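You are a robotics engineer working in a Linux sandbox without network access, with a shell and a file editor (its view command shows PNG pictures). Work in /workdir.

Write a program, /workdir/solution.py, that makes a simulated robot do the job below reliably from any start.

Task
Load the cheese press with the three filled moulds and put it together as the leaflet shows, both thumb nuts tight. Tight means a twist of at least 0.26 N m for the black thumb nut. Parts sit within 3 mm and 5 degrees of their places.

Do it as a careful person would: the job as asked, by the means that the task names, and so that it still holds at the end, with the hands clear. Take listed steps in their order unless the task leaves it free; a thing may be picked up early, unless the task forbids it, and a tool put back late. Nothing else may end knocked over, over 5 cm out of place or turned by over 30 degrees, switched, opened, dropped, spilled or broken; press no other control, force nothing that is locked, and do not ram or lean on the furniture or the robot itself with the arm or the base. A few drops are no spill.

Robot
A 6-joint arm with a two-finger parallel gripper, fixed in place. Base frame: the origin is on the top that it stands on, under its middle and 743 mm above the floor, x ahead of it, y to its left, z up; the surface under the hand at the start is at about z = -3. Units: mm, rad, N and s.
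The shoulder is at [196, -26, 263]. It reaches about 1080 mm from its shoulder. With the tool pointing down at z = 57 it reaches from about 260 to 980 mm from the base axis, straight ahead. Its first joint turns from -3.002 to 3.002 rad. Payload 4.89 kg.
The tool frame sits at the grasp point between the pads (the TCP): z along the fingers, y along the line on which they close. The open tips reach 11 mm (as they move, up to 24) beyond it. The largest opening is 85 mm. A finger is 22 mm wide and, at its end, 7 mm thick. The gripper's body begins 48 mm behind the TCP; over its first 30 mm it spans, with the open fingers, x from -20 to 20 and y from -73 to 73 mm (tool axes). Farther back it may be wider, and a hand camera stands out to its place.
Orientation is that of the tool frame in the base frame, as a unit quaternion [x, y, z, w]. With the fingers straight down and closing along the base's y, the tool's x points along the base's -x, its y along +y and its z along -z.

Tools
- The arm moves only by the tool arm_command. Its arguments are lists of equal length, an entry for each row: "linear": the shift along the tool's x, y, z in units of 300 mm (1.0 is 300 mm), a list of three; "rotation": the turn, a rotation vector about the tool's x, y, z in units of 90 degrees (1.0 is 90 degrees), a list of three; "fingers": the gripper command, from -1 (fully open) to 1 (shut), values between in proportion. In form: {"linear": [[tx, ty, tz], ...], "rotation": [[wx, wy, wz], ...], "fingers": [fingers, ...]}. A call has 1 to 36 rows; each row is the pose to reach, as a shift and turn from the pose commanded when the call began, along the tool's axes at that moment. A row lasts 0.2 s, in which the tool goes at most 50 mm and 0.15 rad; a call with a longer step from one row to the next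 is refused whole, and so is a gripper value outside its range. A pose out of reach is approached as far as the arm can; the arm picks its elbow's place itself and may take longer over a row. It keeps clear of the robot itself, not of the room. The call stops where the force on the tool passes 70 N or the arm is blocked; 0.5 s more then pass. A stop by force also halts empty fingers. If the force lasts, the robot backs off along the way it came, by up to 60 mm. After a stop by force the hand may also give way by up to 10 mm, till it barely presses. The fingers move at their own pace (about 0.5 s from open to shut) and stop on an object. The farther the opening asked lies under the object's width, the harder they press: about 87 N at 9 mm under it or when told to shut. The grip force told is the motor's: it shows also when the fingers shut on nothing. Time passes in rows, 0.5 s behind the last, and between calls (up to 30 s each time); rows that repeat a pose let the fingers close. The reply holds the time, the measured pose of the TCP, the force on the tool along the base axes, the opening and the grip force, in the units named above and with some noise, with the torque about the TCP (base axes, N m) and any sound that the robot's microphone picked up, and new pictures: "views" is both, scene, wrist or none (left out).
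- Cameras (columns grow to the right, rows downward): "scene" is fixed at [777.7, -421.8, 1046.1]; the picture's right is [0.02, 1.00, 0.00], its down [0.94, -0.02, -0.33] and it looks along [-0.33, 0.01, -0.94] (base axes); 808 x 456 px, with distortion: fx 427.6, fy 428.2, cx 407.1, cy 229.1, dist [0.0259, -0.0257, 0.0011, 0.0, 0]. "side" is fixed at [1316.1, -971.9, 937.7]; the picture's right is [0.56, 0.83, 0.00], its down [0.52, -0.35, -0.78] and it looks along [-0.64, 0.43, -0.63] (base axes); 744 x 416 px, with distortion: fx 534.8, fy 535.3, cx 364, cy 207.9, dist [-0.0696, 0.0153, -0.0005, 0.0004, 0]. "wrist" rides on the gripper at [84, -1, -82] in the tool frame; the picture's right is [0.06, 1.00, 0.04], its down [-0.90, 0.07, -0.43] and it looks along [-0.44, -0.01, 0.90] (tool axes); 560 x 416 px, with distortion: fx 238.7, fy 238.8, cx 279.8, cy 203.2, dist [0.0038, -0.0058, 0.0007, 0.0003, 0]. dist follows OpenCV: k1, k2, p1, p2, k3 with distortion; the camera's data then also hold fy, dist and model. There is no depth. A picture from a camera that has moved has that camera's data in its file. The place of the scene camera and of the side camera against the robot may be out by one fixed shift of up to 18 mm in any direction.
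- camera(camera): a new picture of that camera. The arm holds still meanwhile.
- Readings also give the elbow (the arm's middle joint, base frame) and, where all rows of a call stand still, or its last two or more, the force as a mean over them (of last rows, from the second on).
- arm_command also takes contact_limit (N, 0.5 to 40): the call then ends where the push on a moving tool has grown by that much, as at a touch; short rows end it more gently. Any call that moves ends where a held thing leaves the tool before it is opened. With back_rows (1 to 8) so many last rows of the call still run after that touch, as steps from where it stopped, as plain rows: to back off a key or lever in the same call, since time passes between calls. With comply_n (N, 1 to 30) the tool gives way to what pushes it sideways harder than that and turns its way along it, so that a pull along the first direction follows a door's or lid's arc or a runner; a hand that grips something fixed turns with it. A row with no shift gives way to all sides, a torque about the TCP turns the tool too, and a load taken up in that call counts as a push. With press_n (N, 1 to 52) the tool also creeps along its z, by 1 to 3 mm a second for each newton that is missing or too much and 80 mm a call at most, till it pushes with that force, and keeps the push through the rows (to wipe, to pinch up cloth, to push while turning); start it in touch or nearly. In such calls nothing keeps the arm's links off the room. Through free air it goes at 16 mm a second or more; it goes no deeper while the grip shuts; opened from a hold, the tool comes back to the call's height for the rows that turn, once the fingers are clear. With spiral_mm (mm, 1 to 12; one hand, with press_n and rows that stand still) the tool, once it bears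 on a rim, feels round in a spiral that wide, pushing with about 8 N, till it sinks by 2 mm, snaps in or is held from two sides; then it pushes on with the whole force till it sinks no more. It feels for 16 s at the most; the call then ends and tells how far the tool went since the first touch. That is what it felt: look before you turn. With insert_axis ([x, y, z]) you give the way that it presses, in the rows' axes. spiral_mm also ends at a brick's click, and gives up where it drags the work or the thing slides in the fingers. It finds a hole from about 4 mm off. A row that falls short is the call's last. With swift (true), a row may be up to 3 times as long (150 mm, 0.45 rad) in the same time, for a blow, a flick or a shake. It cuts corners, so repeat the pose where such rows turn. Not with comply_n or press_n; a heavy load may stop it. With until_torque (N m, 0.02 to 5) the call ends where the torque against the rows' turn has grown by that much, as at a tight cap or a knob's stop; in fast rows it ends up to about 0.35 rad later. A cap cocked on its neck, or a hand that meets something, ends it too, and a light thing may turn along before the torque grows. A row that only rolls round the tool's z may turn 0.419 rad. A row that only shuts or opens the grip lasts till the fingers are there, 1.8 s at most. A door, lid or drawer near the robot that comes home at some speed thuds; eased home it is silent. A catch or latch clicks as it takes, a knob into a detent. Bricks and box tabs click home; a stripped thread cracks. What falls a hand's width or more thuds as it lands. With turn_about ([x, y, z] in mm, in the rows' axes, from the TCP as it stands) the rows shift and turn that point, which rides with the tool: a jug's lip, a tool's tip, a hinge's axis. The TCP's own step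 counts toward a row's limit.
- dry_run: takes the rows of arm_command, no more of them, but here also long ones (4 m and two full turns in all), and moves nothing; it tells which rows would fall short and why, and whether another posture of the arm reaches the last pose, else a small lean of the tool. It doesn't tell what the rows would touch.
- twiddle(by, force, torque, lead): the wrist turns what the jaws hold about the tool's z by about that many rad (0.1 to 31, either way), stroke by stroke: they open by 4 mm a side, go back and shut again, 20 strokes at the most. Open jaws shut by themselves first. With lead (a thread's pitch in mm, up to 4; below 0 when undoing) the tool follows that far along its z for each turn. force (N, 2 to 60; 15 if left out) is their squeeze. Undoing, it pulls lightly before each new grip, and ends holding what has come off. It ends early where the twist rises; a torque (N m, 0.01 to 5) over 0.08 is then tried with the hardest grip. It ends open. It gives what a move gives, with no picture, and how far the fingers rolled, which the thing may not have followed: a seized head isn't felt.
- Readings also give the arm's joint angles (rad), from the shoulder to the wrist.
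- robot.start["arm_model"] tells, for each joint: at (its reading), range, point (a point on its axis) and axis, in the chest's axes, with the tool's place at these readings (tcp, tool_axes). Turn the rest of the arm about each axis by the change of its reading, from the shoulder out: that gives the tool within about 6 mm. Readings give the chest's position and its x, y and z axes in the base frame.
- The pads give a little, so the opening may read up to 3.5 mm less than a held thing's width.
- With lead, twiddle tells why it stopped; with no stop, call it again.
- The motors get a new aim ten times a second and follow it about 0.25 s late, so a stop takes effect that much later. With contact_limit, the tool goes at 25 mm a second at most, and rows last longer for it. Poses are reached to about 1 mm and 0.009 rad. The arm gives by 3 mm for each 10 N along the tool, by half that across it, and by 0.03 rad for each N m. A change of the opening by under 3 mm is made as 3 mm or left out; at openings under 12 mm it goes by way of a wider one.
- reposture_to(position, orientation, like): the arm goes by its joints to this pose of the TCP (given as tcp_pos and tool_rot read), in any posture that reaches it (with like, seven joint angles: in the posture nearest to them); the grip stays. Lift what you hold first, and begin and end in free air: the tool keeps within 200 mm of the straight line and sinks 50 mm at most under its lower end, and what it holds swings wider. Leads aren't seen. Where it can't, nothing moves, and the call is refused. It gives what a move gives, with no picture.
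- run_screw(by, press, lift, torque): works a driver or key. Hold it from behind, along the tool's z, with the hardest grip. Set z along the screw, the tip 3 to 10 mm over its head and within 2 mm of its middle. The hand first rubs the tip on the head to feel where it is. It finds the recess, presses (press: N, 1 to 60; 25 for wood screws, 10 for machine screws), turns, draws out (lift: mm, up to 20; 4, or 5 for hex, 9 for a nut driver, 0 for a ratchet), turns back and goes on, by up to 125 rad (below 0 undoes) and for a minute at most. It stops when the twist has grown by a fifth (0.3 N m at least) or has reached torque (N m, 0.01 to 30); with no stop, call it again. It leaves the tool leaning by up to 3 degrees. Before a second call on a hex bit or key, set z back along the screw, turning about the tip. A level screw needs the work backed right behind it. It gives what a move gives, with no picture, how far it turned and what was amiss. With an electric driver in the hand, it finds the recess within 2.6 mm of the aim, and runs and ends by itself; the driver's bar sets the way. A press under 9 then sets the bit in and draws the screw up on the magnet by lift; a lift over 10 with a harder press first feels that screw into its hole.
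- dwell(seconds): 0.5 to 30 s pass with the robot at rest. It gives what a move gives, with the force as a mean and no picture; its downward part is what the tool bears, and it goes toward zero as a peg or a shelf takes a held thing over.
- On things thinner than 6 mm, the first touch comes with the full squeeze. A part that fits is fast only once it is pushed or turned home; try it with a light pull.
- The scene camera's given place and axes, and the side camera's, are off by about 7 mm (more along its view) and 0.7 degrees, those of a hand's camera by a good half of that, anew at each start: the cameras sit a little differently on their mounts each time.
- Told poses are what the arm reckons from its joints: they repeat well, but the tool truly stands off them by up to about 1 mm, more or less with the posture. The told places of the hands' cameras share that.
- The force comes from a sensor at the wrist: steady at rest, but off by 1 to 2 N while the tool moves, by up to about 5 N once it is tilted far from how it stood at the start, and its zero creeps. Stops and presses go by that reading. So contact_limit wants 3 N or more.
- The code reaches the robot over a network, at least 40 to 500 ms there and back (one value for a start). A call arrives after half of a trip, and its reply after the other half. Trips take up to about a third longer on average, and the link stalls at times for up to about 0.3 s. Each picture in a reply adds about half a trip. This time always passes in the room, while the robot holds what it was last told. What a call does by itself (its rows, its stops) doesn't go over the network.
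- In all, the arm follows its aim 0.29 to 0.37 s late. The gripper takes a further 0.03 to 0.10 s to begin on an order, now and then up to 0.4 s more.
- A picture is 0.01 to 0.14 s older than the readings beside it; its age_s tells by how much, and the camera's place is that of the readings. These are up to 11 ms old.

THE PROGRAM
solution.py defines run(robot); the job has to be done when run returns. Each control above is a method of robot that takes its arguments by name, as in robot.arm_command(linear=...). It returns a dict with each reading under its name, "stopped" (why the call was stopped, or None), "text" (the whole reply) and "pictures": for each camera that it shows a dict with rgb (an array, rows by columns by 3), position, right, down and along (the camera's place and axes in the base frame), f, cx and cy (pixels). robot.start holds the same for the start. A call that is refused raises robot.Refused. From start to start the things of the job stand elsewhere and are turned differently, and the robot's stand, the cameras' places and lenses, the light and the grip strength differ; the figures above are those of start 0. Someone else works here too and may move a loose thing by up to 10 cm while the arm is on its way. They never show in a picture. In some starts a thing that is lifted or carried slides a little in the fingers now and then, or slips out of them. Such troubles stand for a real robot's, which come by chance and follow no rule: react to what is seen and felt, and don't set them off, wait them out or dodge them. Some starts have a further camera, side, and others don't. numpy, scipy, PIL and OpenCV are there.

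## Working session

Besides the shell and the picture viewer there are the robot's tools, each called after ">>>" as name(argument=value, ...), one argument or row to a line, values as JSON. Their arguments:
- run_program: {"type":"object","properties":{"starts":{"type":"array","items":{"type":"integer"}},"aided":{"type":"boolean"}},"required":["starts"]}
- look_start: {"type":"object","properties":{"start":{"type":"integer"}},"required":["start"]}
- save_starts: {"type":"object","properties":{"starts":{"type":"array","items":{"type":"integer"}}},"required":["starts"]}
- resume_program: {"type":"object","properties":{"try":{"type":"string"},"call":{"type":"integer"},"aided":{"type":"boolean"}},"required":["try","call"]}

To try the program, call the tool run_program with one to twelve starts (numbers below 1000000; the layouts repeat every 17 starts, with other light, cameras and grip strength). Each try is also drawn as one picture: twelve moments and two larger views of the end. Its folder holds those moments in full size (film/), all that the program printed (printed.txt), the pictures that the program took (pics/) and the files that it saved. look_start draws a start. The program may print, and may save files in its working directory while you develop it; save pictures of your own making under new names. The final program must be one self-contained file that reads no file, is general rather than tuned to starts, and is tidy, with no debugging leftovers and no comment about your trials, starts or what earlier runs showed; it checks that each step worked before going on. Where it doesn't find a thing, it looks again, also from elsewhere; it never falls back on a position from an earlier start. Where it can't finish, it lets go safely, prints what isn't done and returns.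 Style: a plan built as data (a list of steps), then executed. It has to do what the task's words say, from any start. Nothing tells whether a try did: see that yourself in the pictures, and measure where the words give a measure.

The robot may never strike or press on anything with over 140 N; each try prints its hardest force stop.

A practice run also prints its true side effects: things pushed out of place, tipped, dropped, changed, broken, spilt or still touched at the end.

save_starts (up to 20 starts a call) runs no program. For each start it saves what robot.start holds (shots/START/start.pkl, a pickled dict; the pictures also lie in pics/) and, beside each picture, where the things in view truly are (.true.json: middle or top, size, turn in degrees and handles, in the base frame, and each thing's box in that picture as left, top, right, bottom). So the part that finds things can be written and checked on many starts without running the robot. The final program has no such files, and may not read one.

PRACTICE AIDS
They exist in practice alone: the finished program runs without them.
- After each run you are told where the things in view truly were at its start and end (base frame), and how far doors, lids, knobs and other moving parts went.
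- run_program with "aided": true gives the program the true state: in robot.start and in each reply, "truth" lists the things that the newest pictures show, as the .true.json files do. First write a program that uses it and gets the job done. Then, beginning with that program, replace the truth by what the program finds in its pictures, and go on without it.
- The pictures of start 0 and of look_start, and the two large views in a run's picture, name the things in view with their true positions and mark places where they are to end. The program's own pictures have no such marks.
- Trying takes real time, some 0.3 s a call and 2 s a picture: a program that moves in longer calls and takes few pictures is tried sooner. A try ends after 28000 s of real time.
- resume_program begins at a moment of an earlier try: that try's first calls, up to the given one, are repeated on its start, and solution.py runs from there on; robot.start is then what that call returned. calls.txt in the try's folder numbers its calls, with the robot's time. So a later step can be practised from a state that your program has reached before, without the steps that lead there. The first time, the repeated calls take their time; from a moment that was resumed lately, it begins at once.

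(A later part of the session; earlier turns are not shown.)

>>> run_program(
  starts=[0,1,4,15],
  aided=true,
)

```text
start 0: the program ran to its end; ended at 757 s after 406 calls; force stops 0; side effects: none; picture: runs/015_start0/film.png
truly, at the start (base frame, mm): cheese press base middle [534.0, -468.0, 74.0], turned -167.0 degrees; filled cheese mould middle [459.0, -822.0, 29.0], turned -68.0 degrees; blue follower middle [531.0, -853.0, 19.0], turned 170.0 degrees; filled cheese mould middle [484.0, -746.0, 29.0], turned 70.0 degrees; blue follower middle [551.0, -782.0, 19.0], turned -124.0 degrees; filled cheese mould middle [488.0, -661.0, 29.0], turned 152.0 degrees; blue follower middle [561.0, -666.0, 19.0], turned 115.0 degrees; wooden press bar middle [585.0, -199.0, 21.0], turned 0.0 degrees; steel top bar middle [594.0, -132.0, 16.0], turned -179.0 degrees; white drip block middle [595.0, -262.0, 13.0], turned -4.0 degrees; red spring middle [443.0, 48.0, 12.0], turned 72.0 degrees; red spring middle [523.0, -62.0, 19.0], turned 76.0 degrees; black thumb nut middle [612.0, -6.0, 9.0], turned 19.0 degrees; black thumb nut middle [676.0, -89.0, 16.0], turned 25.0 degrees; cheese press leaflet middle [221.0, -453.0, 124.0], turned 100.0 degrees
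truly, at the end (base frame, mm): cheese press base middle [532.0, -469.0, 74.0], turned -167.0 degrees; filled cheese mould middle [594.0, -456.0, 42.0], turned 55.0 degrees; blue follower middle [594.0, -456.0, 72.0], turned -177.0 degrees; filled cheese mould middle [470.0, -483.0, 42.0], turned 73.0 degrees; blue follower middle [470.0, -484.0, 72.0], turned 69.0 degrees; filled cheese mould middle [531.0, -470.0, 42.0], turned 147.0 degrees; blue follower middle [532.0, -470.0, 72.0], turned 117.0 degrees; wooden press bar middle [531.0, -469.0, 98.0], turned 13.0 degrees; steel top bar middle [599.0, -132.0, 16.0], turned -180.0 degrees; white drip block middle [531.0, -469.0, 15.0], turned 13.0 degrees; red spring middle [643.0, -444.0, 120.0], turned 4.0 degrees; red spring middle [420.0, -495.0, 120.0], turned 141.0 degrees; black thumb nut middle [612.0, -6.0, 9.0], turned 19.0 degrees; black thumb nut middle [676.0, -89.0, 16.0], turned 25.0 degrees; press parts board middle [589.0, -166.0, 7.0], turned 86.0 degrees
Stopped: the steel bar does not go into its place. Not done: fit steel bar, fit thumb nut, run down thumb nut, fit thumb nut, run down thumb nut, level thumb nut, tighten thumb nut, tighten thumb nut, tighten thumb nut, stand back.

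start 1: the program ran to its end; ended at 518 s after 297 calls; force stops 1, the hardest at 112 N; side effects: press nut is still touched; picture: runs/015_start1/film.png
truly, at the start (base frame, mm): cheese press base middle [641.0, -163.0, 72.0], turned 149.0 degrees; filled cheese mould middle [331.0, -360.0, 25.0], turned 162.0 degrees; blue follower middle [468.0, -496.0, 10.0], turned 139.0 degrees; filled cheese mould middle [477.0, -244.0, 25.0], turned 107.0 degrees; blue follower middle [422.0, -361.0, 14.0], turned 165.0 degrees; filled cheese mould middle [403.0, -269.0, 25.0], turned -89.0 degrees; blue follower middle [588.0, -368.0, 10.0], turned 82.0 degrees; wooden press bar middle [844.0, 103.0, 17.0], turned -46.0 degrees; steel top bar middle [892.0, 123.0, 12.0], turned 132.0 degrees; white drip block middle [777.0, 52.0, 8.0], turned -55.0 degrees; red spring middle [914.0, 288.0, 7.0], turned 115.0 degrees; red spring middle [933.0, 184.0, 15.0], turned 155.0 degrees; black thumb nut middle [948.0, 129.0, 12.0], turned 109.0 degrees; black thumb nut middle [1008.0, 103.0, 12.0], turned -19.0 degrees; press parts board middle [861.0, 99.0, 2.0], turned 38.0 degrees; cheese press leaflet middle [391.0, 49.0, 123.0], turned 37.0 degrees
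truly, at the end (base frame, mm): cheese press base middle [771.0, 44.0, 79.0], turned -136.0 degrees; filled cheese mould middle [819.0, 91.0, 46.0], turned 33.0 degrees; blue follower middle [818.0, 90.0, 78.0], turned -8.0 degrees; filled cheese mould middle [723.0, -2.0, 44.0], turned 81.0 degrees; blue follower middle [722.0, -1.0, 76.0], turned 168.0 degrees; filled cheese mould middle [771.0, 44.0, 45.0], turned 24.0 degrees; blue follower middle [770.0, 44.0, 77.0], turned 176.0 degrees; wooden press bar middle [771.0, 44.0, 104.0], turned 44.0 degrees; steel top bar middle [770.0, 43.0, 146.0], turned -136.0 degrees; white drip block middle [772.0, 44.0, 16.0], turned 44.0 degrees; red spring middle [684.0, -40.0, 125.0], turned 149.0 degrees; red spring middle [857.0, 126.0, 129.0], turned 108.0 degrees; black thumb nut middle [856.0, 125.0, 172.0], turned 108.0 degrees; black thumb nut middle [1007.0, 104.0, 12.0], turned -19.0 degrees; press parts board middle [861.0, 100.0, 2.0], turned 38.0 degrees
Stopped: the arm was stopped on its way (stopped in row 18: the force on the tool passed its limit at 112 N (the readings are from after the stop); the commanded pose is now the measured one). Not done: fit thumb nut, run down thumb nut, fit thumb nut, run down thumb nut, level thumb nut, tighten thumb nut, tighten thumb nut, tighten thumb nut, stand back.

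start 4: the program ran to its end; ended at 1069 s after 519 calls; force stops 0; side effects: none; picture: runs/015_start4/film.png
truly, at the start (base frame, mm): cheese press base middle [571.0, -294.0, 83.0], turned -159.0 degrees; filled cheese mould middle [543.0, -711.0, 34.0], turned 2.0 degrees; blue follower middle [615.0, -684.0, 23.0], turned 104.0 degrees; filled cheese mould middle [536.0, -628.0, 34.0], turned -77.0 degrees; blue follower middle [612.0, -545.0, 23.0], turned -76.0 degrees; filled cheese mould middle [533.0, -529.0, 34.0], turned 59.0 degrees; blue follower middle [728.0, -597.0, 19.0], turned 131.0 degrees; wooden press bar middle [539.0, -61.0, 26.0], turned 11.0 degrees; steel top bar middle [537.0, 3.0, 21.0], turned 8.0 degrees; white drip block middle [557.0, -138.0, 17.0], turned 9.0 degrees; red spring middle [378.0, -116.0, 16.0], turned -179.0 degrees; red spring middle [501.0, 38.0, 24.0], turned -28.0 degrees; black thumb nut middle [532.0, 115.0, 13.0], turned -150.0 degrees; black thumb nut middle [615.0, 105.0, 21.0], turned 25.0 degrees; press parts board middle [543.0, -40.0, 10.0], turned 99.0 degrees; cheese press leaflet middle [261.0, -355.0, 131.0], turned 91.0 degrees
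truly, at the end (base frame, mm): cheese press base middle [569.0, -295.0, 83.0], turned -159.0 degrees; filled cheese mould middle [633.0, -272.0, 48.0], turned -167.0 degrees; blue follower middle [633.0, -271.0, 81.0], turned 15.0 degrees; filled cheese mould middle [569.0, -296.0, 48.0], turned -74.0 degrees; blue follower middle [506.0, -319.0, 81.0], turned 44.0 degrees; filled cheese mould middle [505.0, -319.0, 48.0], turned 137.0 degrees; blue follower middle [568.0, -296.0, 81.0], turned 140.0 degrees; wooden press bar middle [569.0, -295.0, 109.0], turned 20.0 degrees; steel top bar middle [570.0, -295.0, 152.0], turned 21.0 degrees; white drip block middle [569.0, -295.0, 19.0], turned 21.0 degrees; red spring middle [684.0, -252.0, 133.0], turned 73.0 degrees; red spring middle [454.0, -338.0, 133.0], turned -67.0 degrees; black thumb nut middle [408.0, -22.0, 23.0], turned -139.0 degrees; black thumb nut middle [454.0, -338.0, 169.0], turned -66.0 degrees; press parts board middle [543.0, -40.0, 10.0], turned 99.0 degrees; cheese press leaflet middle [261.0, -355.0, 131.0], turned 91.0 degrees
Stopped: no thumb nut was found. Not done: fit thumb nut, run down thumb nut, level thumb nut, tighten thumb nut, tighten thumb nut, tighten thumb nut, stand back.

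start 15: the program ran to its end; ended at 914 s after 461 calls; force stops 0; side effects: the hand isn't clear of press nut; picture: runs/015_start15/film.png
truly, at the start (base frame, mm): cheese press base middle [538.0, -329.0, 79.0], turned -167.0 degrees; filled cheese mould middle [436.0, -711.0, 33.0], turned 1.0 degrees; blue follower middle [532.0, -682.0, 22.0], turned 46.0 degrees; filled cheese mould middle [497.0, -594.0, 33.0], turned -120.0 degrees; blue follower middle [669.0, -619.0, 18.0], turned -41.0 degrees; filled cheese mould middle [529.0, -535.0, 33.0], turned -126.0 degrees; blue follower middle [663.0, -538.0, 18.0], turned -24.0 degrees; wooden press bar middle [522.0, -58.0, 25.0], turned -7.0 degrees; steel top bar middle [522.0, 8.0, 20.0], turned -2.0 degrees; white drip block middle [508.0, -168.0, 15.0], turned -5.0 degrees; red spring middle [398.0, 57.0, 23.0], turned 119.0 degrees; red spring middle [654.0, 122.0, 15.0], turned -85.0 degrees; black thumb nut middle [584.0, 68.0, 20.0], turned -135.0 degrees; black thumb nut middle [633.0, 83.0, 20.0], turned -100.0 degrees; press parts board middle [523.0, -27.0, 10.0], turned 92.0 degrees
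truly, at the end (base frame, mm): cheese press base middle [587.0, -316.0, 79.0], turned -174.0 degrees; filled cheese mould middle [651.0, -309.0, 46.0], turned -165.0 degrees; blue follower middle [523.0, -324.0, 78.0], turned 161.0 degrees; filled cheese mould middle [523.0, -324.0, 46.0], turned -89.0 degrees; blue follower middle [650.0, -310.0, 78.0], turned -150.0 degrees; filled cheese mould middle [586.0, -316.0, 46.0], turned -108.0 degrees; blue follower middle [585.0, -316.0, 78.0], turned -31.0 degrees; wooden press bar middle [586.0, -316.0, 105.0], turned 7.0 degrees; steel top bar middle [587.0, -317.0, 146.0], turned 6.0 degrees; white drip block middle [587.0, -316.0, 18.0], turned 6.0 degrees; red spring middle [703.0, -303.0, 130.0], turned 64.0 degrees; red spring middle [470.0, -330.0, 126.0], turned -43.0 degrees; black thumb nut middle [470.0, -329.0, 159.0], turned 78.0 degrees; black thumb nut middle [703.0, -303.0, 164.0], turned 42.0 degrees; cheese press leaflet middle [270.0, -482.0, 130.0], turned 93.0 degrees; steel curd tray middle [495.0, -620.0, 6.0], turned 93.0 degrees
Stopped: the fingers did not close on a thumb nut. Not done: tighten thumb nut, tighten thumb nut, tighten thumb nut, stand back.
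```

```bash
cd /workdir; ls; ls runs | tail -20; wc -l dev/*.py; cat build.sh
```

```text
__pycache__
build.sh
dev
pics
runs
shots
solution.py
start0
tmp
002_start0
003_start0
004_start0
004_start1
004_start15
004_start5
007_start3
008_start3
009_start3
010_start3
011_start3
012_start3
013_start3
014_start3
015_start0
015_start1
015_start15
015_start4
   82 dev/a_head.py
  163 dev/b_arm.py
  204 dev/c_shapes.py
  167 dev/d_see.py
   66 dev/debug.py
   28 dev/e1.py
   39 dev/e2.py
  130 dev/e_find.py
   18 dev/exp_head.py
  288 dev/f_cell.py
  428 dev/g_job.py
   23 dev/load.py
   33 dev/mini.py
 1669 total
#!/bin/bash
cd /workdir; cat dev/[a-z]_*.py > solution.py; [ "$1" = final ] || cat dev/debug.py >> solution.py; python3 -m py_compile solution.py
```

```bash
cd /workdir; cat dev/g_job.py
```

```text
# -------------------------------------------------------------------------------------- the job

# x: the place along the base; entry, seat: the heights of a part's underside where it meets its guide and where it rests.
Step = namedtuple("Step", "action kind x entry seat", defaults=(None, 0.0, 0.0, 0.0))
RECESS, CURD, KNOBS, THREAD = 18.0, 61.0, 99.0, 161.0
LEAD, FREE_TURNS = 1.25, 5.2
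SNUG, TIGHT = 0.15, 0.5

PLAN = (
    [Step("find_press"), Step("find_parts"), Step("fit", BLOCK, 0.0, 15.5, PLATE)]
    + [Step("fit", MOULD, PITCH * k, PLATE + BLOCK.height, RECESS) for k in (0, -1, 1)]
    + [Step("fit", FOLLOWER, PITCH * k, RECESS + MOULD.height, CURD) for k in (0, -1, 1)]
    + [Step("fit", WOOD, 0.0, POST_TOP + 1, KNOBS)]
    + [Step("fit", SPRING, POST_X * k, POST_TOP + 1, KNOBS + WOOD.height) for k in SIGNS]
    + [Step("fit", STEEL, 0.0, POST_TOP + 1, KNOBS + WOOD.height + SPRING.height)]
    + [Step(action, NUT, POST_X * k, POST_TOP + 1, THREAD) for k in SIGNS for action in ("fit", "run_down")]
    + [Step("level", NUT, POST_X)]
    + [Step("tighten", NUT, POST_X * k) for k in (-1, 1, -1)]
    + [Step("stand_back")]
)

Grip = namedtuple("Grip", "price T opening close far")


class Job(Cell):
    """The actions of the plan."""

    def __init__(self, robot):
        super().__init__(robot, [step.kind for step in PLAN if step.action == "fit"])
        self.held_seen = self.source = None
        self.turned = {}

    # Taking a part

    def grips(self, thing):
        """Tool poses that would hold the part, each with a price."""
        kind, scale = thing.kind, thing.scale
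        if kind.long:
            yaws, slides = (0, np.pi), np.arange(-40, 41, 10)
        else:
            yaws, slides = np.radians(np.arange(0, 360, 15)), (0,)
        tips = max(kind.tips * scale, 1 if thing.at[2] - self.base.at[2] < 13 * scale else -3)
        for lean in (0, -5, -10, -15, -20, -25, -30, -35, -40, -45, -50):
            for yaw, slide in itertools.product(yaws, slides):
                slant = np.radians(lean)
                pad = 8.0 if kind is not MOULD else 14.0
                height = tips + pad * np.cos(slant) + 11 * abs(np.sin(slant)) * (kind.long or kind is NUT)
                T = (thing.T @ hand(slide * heading(yaw) + height * UP, yaw, slant)
                     @ pose((0, 0, pad - finger_reach(kind.grip * scale))))
                best = -20 if kind is BLOCK else 0
                yield (8 - lean if lean else 0) + 0.3 * abs(slide - best), T

    def plan_grip(self, thing, step):
        """The best grip, with the opening to come with and two poses to look from on the way."""
        points = self.obstacles(but=thing)
        near = points[norm(points - thing.at) < 260]
        best = None
        for price, T in self.grips(thing):
            limit = best.price if best else np.inf
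            if price >= limit or not self.linkage.reaches(T, 12):
                continue
            close, far = T @ pose((0, 0, -65)), self.raised(T @ pose((0 if thing.kind.long else -50, 0, -150)), 0)
            if not (self.linkage.reaches(close) and self.linkage.reaches(far, 5)):
                continue
            price += abs(self.linkage.solve(T)[0] - self.arm.roll) + max(self.arm_cost(U, points) for U in (T, close, far))
            if thing.kind is BLOCK and price < limit:
                price += self.plan_seat(thing.moved(inverse(T) @ thing.T), step)[0]
            for spare, extra in ((18, 0), (12, 3), (7, 10)):
                opening = min(thing.kind.grip * thing.scale + spare, WIDE)
                if price + extra < limit:
                    fingers, body = np.min([self.gaps(U, opening, near) for U in (T, T @ pose((0, 0, -25)), close)], 0)
                    total = price + extra + 2 * max(0, 5 - fingers) ** 2 + 0.5 * max(0, 12 - body) ** 2
                    if total < limit:
                        limit, best = total, Grip(total, T, opening, close, far)
        if not best:
            raise Trouble(f"the {thing.kind.name} is out of reach")
        return best

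    def nearest(self, kind, at):
        return min((thing for thing in self.loose if thing.kind is kind), key=lambda thing: norm(thing.at - at), default=None)

    def shows_well(self, thing, view):
        """How well the picture agrees with the part being where it is thought to be."""
        others = [other for other in self.loose + self.fixtures() if norm(other.at - thing.at) > 12 or other.kind is not thing.kind]
        return refine(thing, [view], 0.2, 0.2, 0.002, reaches=(3, 2), others=others).score

    def approach(self, step):
        """Comes close over a part of the step's kind and measures it from two places."""
        kind = step.kind
        for _ in range(6):
            if not self.nearest(kind, self.base.at):
                self.find_parts()
            things = [thing for thing in self.loose if thing.kind is kind]
            if not things:
                break
            grip, guess = min(((self.plan_grip(thing, step), thing) for thing in things), key=lambda pair: pair[0].price)
            self.travel(grip.far, WIDE)
            far = self.look()
            self.scan(far, guess.at, 170)
            thing = self.nearest(kind, guess.at)
            if not thing or norm(thing.at - guess.at) > 40:
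                continue
            self.travel(self.plan_grip(thing, step).close)
            close = self.look()
            others = [other for other in self.loose + self.fixtures() if other is not thing]
            exact = refine(thing, [far, close], tilt=0.05 if kind.long else 0, reaches=(8, 6, 4, 3, 2, 2), others=others)
            if kind.long and tilt_of(exact.T) < 0.025:
                exact = refine(exact.moved(upright(exact.at, yaw_of(exact.T))), [far, close], reaches=(2, 2), others=others)
            if self.shows_well(exact, close) > 0.42:
                self.loose[self.loose.index(thing)] = exact
                return exact
            self.scan(close, thing.at, 130)
        raise Trouble(f"no {kind.name} was found")

    def reach_for(self, thing, grip):
        """Brings the open fingers down around the part."""
        arm, kind = self.arm, thing.kind
        overlap = (kind.height - max(kind.tips, 0)) * thing.scale
        if norm(turn_of(inverse(arm.T) @ grip.close)) > 0.1:
            self.travel(grip.close)
        arm.move(grip.T @ pose((0, 0, -overlap - 16)), step=12.0, opening=grip.opening)
        if self.shows_well(thing, self.look()) < 0.3:
            raise Trouble(f"the {kind.name} has moved")
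        if not arm.move(grip.T, step=3.0, contact_limit=6):
            short = (inverse(arm.T) @ grip.T)[2, 3]
            if short > max(0.4 * overlap, 1.5) - min(kind.tips, 0):
                raise Trouble(f"the fingers met something beside the {kind.name}")
            arm.shift(-(finger_reach(kind.grip * thing.scale) - finger_reach(arm.opening) + 0.3) * arm.T[:3, 2])
        if self.shows_well(thing, self.look()) < 0.25:
            raise Trouble(f"the {kind.name} has moved")

    def take(self, step):
        thing = self.approach(step)
        kind, arm = thing.kind, self.arm
        grip = self.plan_grip(thing, step)
        try:
            self.reach_for(thing, grip)
            arm.rest(opening=kind.grip * thing.scale - kind.squeeze)
            if not arm.grips(kind.grip * thing.scale):
                raise Trouble(f"the fingers did not close on the {kind.name}")
        except Trouble:
            arm.rest(opening=grip.opening)
            arm.move(grip.close, step=15.0)
            raise
        view = self.look()
        self.loose.remove(thing)
        self.source = thing
        self.held = self.centred(thing.moved(inverse(view.tool) @ thing.T))
        self.held_seen = self.see_held(view, self.held, 0.1, (4, 3, 2, 2))
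        arm.move(shifted(grip.T, 8 * UP) if self.linkage.reaches(shifted(grip.T, 8 * UP)) else grip.T, grip.close, step=15.0)

    @staticmethod
    def centred(held):
        """A part in the tool frame, as the closing pads leave it."""
        angle = np.arctan2(held.T[1, 1], held.T[1, 0])
        if held.kind.long:
            angle -= wrap(angle - np.pi / 2, np.pi)
        pivot = held.point((0, 0, held.kind.face))
        turn = np.cross(held.T[:3, :3] @ heading(angle), (0, 1, 0))
        return held.moved(pose(pivot * (1, 0, 1), turn) @ pose(-pivot) @ held.T)

    @staticmethod
    def see_held(view, held, freedom, reaches, start=(0, 0, 0)):
        """Where the picture shows the held part, in the tool frame; start is a first guess of its slide (x, z, tip)."""
        pads = np.array([0, 0, finger_reach(view.opening) - 8])

        def trial(x):
            return held.moved(pose(pads + x[:3] + (start[0], 0, start[1]), x[3:] + (0, start[2], 0)) @ pose(-pads) @ held.T)

        fit = Fit(held.kind, [view], lambda x, _: inverse(view.T) @ view.tool @ trial(x).matrix,
                  np.multiply((3, 0.5, 3, 0.003, 0.03, 0.005), freedom), reaches)
        seen = trial(fit.x)
        seen.score = fit.support
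        return seen

    def check_hold(self, view):
        """Follows a slide of the part in the fingers. True if there was none."""
        kind = self.held.kind
        if not self.arm.grips(kind.grip * self.held.scale):
            raise Trouble(f"the {kind.name} has left the fingers")
        same = self.see_held(view, self.held_seen, 0.03, (2, 2))
        starts = [(0, 0, 0), (0, 4, 0), (0, 9, 0), (4, 0, 0), (-4, 0, 0), (0, 2, 0.1), (0, 2, -0.1)]
        seen = max((self.see_held(view, self.held_seen, 1, (6, 4, 3, 2, 2), start) for start in starts), key=lambda thing: thing.score)
        if seen.score < same.score + 0.12:
            return True
        self.held = self.held.moved(seen.T @ inverse(self.held_seen.T) @ self.held.T)
        self.held_seen = seen
        return False

    def let_go(self):
        arm = self.arm
        arm.rest(opening=self.held.kind.grip * self.held.scale + 10)
        self.held = None
        arm.shift(-45 * arm.T[:3, 2], step=15.0)

    def put_back(self):
        """Sets the held part down where it came from, if it is still in the fingers."""
        if not self.arm.grips(self.held.kind.grip * self.held.scale):
            self.held = None
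            return
        T = self.source.T @ inverse(self.held.T)
        self.travel(self.raised(T @ pose((0, 0, -65)), 0))
        self.arm.move(shifted(T, -4 * UP), step=3.0, contact_limit=5)
        self.loose.append(self.source)
        self.let_go()

    # Seating it

    def plan_seat(self, held, step):
        """The price of the best way to hold the part in its seat, and the part's turn on the base for it."""
        points = np.vstack([thing.point(thing.kind.skin) for thing in self.fixtures()])
        opening = held.kind.grip * held.scale + 10
        best = (np.inf, 0.0)
        for turn in (0, np.pi) if held.kind.long else np.radians(np.arange(0, 360, 10)):
            T = self.seat_pose(held, step, turn, step.seat)
            above = self.seat_pose(held, step, turn, step.entry + 25)
            if self.linkage.reaches(T) and self.linkage.reaches(above):
                angle = self.linkage.solve(T)[0]
                price = 5 * abs(angle + 2) if held.kind is NUT else abs(angle - self.arm.roll)
                price += 4 * max(0, -np.sign(step.x) * T[:3, 0] @ self.base.T[:3, 0])
                if price < best[0]:
                    fingers, body = np.min([self.gaps(U, opening, points) for U in (T, above)], 0)
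                    price += self.arm_cost(T, points) + 2 * max(0, 4 - fingers) ** 2 + 0.5 * max(0, 16 - body) ** 2
                    best = min(best, (price, turn))
        return best

    def seat_pose(self, held, step, turn, height):
        return self.base.T @ upright(np.array([step.x, 0, height]) * self.base.scale, turn) @ inverse(held.T)

    def felt(self):
        """The height of the held part's underside on the press."""
        return self.base.local((self.arm.T @ self.held.T)[:3, 3])[2]

    def line_up(self, step):
        """Holds the part just over its guide."""
        spots = np.array([[x, 0, 0] for x in ((-POST_X, POST_X) if step.kind.long else (step.x,))])
        for _ in range(4):
            price, turn = self.plan_seat(self.held, step)
            if price == np.inf:
                raise Trouble(f"the place of the {step.kind.name} is out of reach")
            self.travel(self.seat_pose(self.held, step, turn, step.entry + 22))
            view = self.look()
            if all([self.check_hold(view), self.check_base(view, spots)]):
                break
        self.arm.move(self.seat_pose(self.held, step, turn, step.entry + 4), step=8.0)

    def feel_in(self, width):
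        self.arm.rest(press_n=8, spiral_mm=width, insert_axis=(-UP @ self.arm.aim[:3, :3]).tolist())

    def lower(self, step, width):
        """Lowers the part into its seat, feeling for the way in where it catches. True if it got there."""
        for _ in range(8):
            height = self.felt()
            if height > max(step.entry - 5, step.seat + 16):
                goal, pace, limit = step.entry - 6, 1.0, 5
            elif height > step.seat + 16:
                goal, pace, limit = step.seat + 6, 3.0, 10
            else:
                goal, pace, limit = step.seat - 8, 1.0, 7
            if self.arm.shift((goal - height) * self.base.scale * UP, step=pace, contact_limit=limit):
                if goal < step.seat:
                    return False
                continue
            height = self.felt()
            if not self.arm.grips(step.kind.grip * self.base.scale):
                raise Trouble(f"the {step.kind.name} has left the fingers")
            if height < step.seat + 1.5:
                return True
            self.feel_in(width)
            if self.felt() > height - 0.7 or self.felt() < step.seat + 1.5:
                return step.seat - 6 < self.felt() < min(step.entry - 2, step.seat + 6)
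        return False

    def seat(self, step):
        self.check_hold(self.look())
        for width in (2.5, 4, 6):
            self.line_up(step)
            if self.lower(step, width) and (step.kind is not NUT or self.start_thread(step)):
                break
            self.arm.shift((step.entry + 22 - self.felt()) * self.base.scale * UP, step=5.0)
        else:
            raise Trouble(f"the {step.kind.name} does not go into its place")
        yaw = yaw_of(self.base.T if step.kind.long else self.arm.T @ self.held.T)
        placed = Thing(step.kind, upright(self.base.point((step.x, 0, step.seat)), yaw), self.base.scale)
        self.fitted[step.kind, step.x] = placed
        if step.kind is NUT:
            self.held = None
        else:
            self.let_go()
            view = self.look()
            self.check_base(view, np.array([[step.x, 0, 0]]))
            self.shows_well(placed, view)

    def fit(self, step):
        self.take(step)
        self.seat(step)

    # The thumb nuts

    def start_thread(self, step):
        """Turns the nut onto its post. True if it then withstands a light pull."""
        arm = self.arm
        angle = min(self.linkage.roll_limit - 0.3 - arm.roll, 5.0)
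        axis = (arm.T @ self.held.T)[:3, 3]
        about = [upright(axis, -turn) @ pose(-axis) @ arm.aim for turn in np.linspace(0, angle, 37)[1:]]
        arm.follow([shifted(T, -(0.8 + LEAD * angle / (2 * np.pi) * k / 36) * UP) for k, T in enumerate(about)], until_torque=0.3)
        self.turned[step.x] = angle
        if arm.reply["stopped"]:
            return False
        arm.shift(3.5 * UP, step=1.0)
        arm.rest()
        holds = arm.force[2] < -2
        if holds:
            arm.shift(-2.5 * UP)
        return holds

    def follow_nut(self, step):
        """The closed fingers tell where the nut is along the line on which they close."""
        across = self.arm.T[:3, 1] * (1, 1, 0)
        self.move_base(shifted(self.base.T, across * (across @ (self.arm.T[:3, 3] - self.base.point((step.x, 0, 0))))))

    def grip_nut(self, step):
        """Takes a nut on its post anew, with the wrist wound back."""
        arm, scale = self.arm, self.base.scale
        width = NUT.grip * scale

        def wound():
            at = self.base.point((step.x, 0, THREAD + NUT.tips - 2))
            T = hand(at + (finger_reach(width) - LEAD * self.turned[step.x] / (2 * np.pi)) * UP, 0)
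            return T @ upright((0, 0, 0), 0.15 - self.linkage.roll_limit - self.linkage.solve(T)[0])

        arm.rest(1, opening=width + 12)
        if norm((wound() - arm.T)[:3, 3]) > 25:
            arm.shift(-45 * arm.T[:3, 2], step=15.0)
            for _ in range(3):
                self.travel(shifted(wound(), 45 * UP))
                if self.check_base(self.look(), np.array([[step.x, 0, 0]])):
                    break
            if not arm.move(wound(), step=5.0, contact_limit=8):
                raise Trouble("the fingers do not get around a thumb nut")
        else:
            back = self.linkage.solve(wound())[0] - arm.roll
            arm.move(wound() @ upright((0, 0, 0), -back))
            arm.twist(back)
        arm.rest(1, opening=width - 4)
        if not arm.grips(width):
            raise Trouble("the fingers did not close on a thumb nut")
        self.follow_nut(step)

    def screw(self, step, angle, pace):
        """Turns a nut on by the angle, in strokes. False if it came to bear before."""
        arm, goal = self.arm, self.turned[step.x] + angle
        while self.turned[step.x] < goal - 0.2:
            self.grip_nut(step)
            before = arm.roll
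            free = arm.twist(min(goal - self.turned[step.x], self.linkage.roll_limit - 0.1 - before), pace, until_torque=SNUG)
            self.turned[step.x] += arm.roll - before
            self.follow_nut(step)
            if not free:
                return False
        return True

    def run_down(self, step):
        """Runs a nut down to just over the steel bar: one nut alone would tip the bars."""
        self.screw(step, 2 * np.pi * FREE_TURNS - self.turned[step.x], 0.4)

    def level(self, step):
        """Turns one nut until the tipping bars meet the other, then sets both to where the bars lie level."""
        if self.screw(step, 8 * np.pi, 0.2):
            raise Trouble("a thumb nut does not come to bear")
        pivot = PITCH + FOLLOWER.grip / 2
        back = (self.turned[step.x] - self.turned[-step.x]) * (POST_X - pivot) / (2 * POST_X) + 0.3
        even = self.turned[step.x] - back
        while self.turned[step.x] > even + 0.1:
            if self.arm.roll - (self.turned[step.x] - even) < -self.linkage.roll_limit:
                width = NUT.grip * self.base.scale
                self.arm.rest(1, opening=width + 12)
                self.arm.twist(self.linkage.roll_limit - 0.1 - self.arm.roll)
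                self.arm.rest(1, opening=width - 4)
            angle = min(self.turned[step.x] - even, self.arm.roll + self.linkage.roll_limit)
            self.arm.twist(-angle)
            self.turned[step.x] -= angle
        self.screw(step._replace(x=-step.x), even - self.turned[-step.x] - 1.0, 0.2)

    def tighten(self, step):
        """Turns a nut on in small steps, never back, until it resists with the full twist."""
        arm = self.arm
        self.grip_nut(step)
        twists = [0.0]
        for _ in range(60):
            angle = 0.06 if max(twists[-2:]) > 0.6 * TIGHT or len(twists) == 1 else 0.15 if twists[-1] > SNUG else 0.35
            if arm.roll + angle > self.linkage.roll_limit:
                self.grip_nut(step)
            arm.twist(angle, 0.12)
            self.turned[step.x] += angle
            twists.append(arm.moment[2])
            if min(twists[-2:]) > 0.9 * TIGHT or twists[-1] > 1.4 * TIGHT or min(twists[-8:]) > 0.65 * TIGHT:
                arm.rest(1, opening=NUT.grip * self.base.scale + 12)
                arm.shift(45 * UP, step=15.0)
                return
        raise Trouble("a thumb nut does not get tight")

    def execute(self, step):
        action = getattr(self, step.action)
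        for tries_left in reversed(range(5)):
            try:
                return action(step) if step.kind else action()
            except Trouble:
                if self.held:
                    self.put_back()
                if not tries_left:
                    raise


def describe(step):
    return step.action.replace("_", " ") + (f" {step.kind.name}" if step.kind else "")


def run(robot):
    job = Job(robot)
    for number, step in enumerate(PLAN):
        try:
            job.execute(step)
        except (Trouble, robot.Refused) as trouble:
            print(f"Stopped: {trouble}. Not done: {', '.join(map(describe, PLAN[number:]))}.")
            return
    print("The press is loaded and put together, and both thumb nuts are tight.")
```

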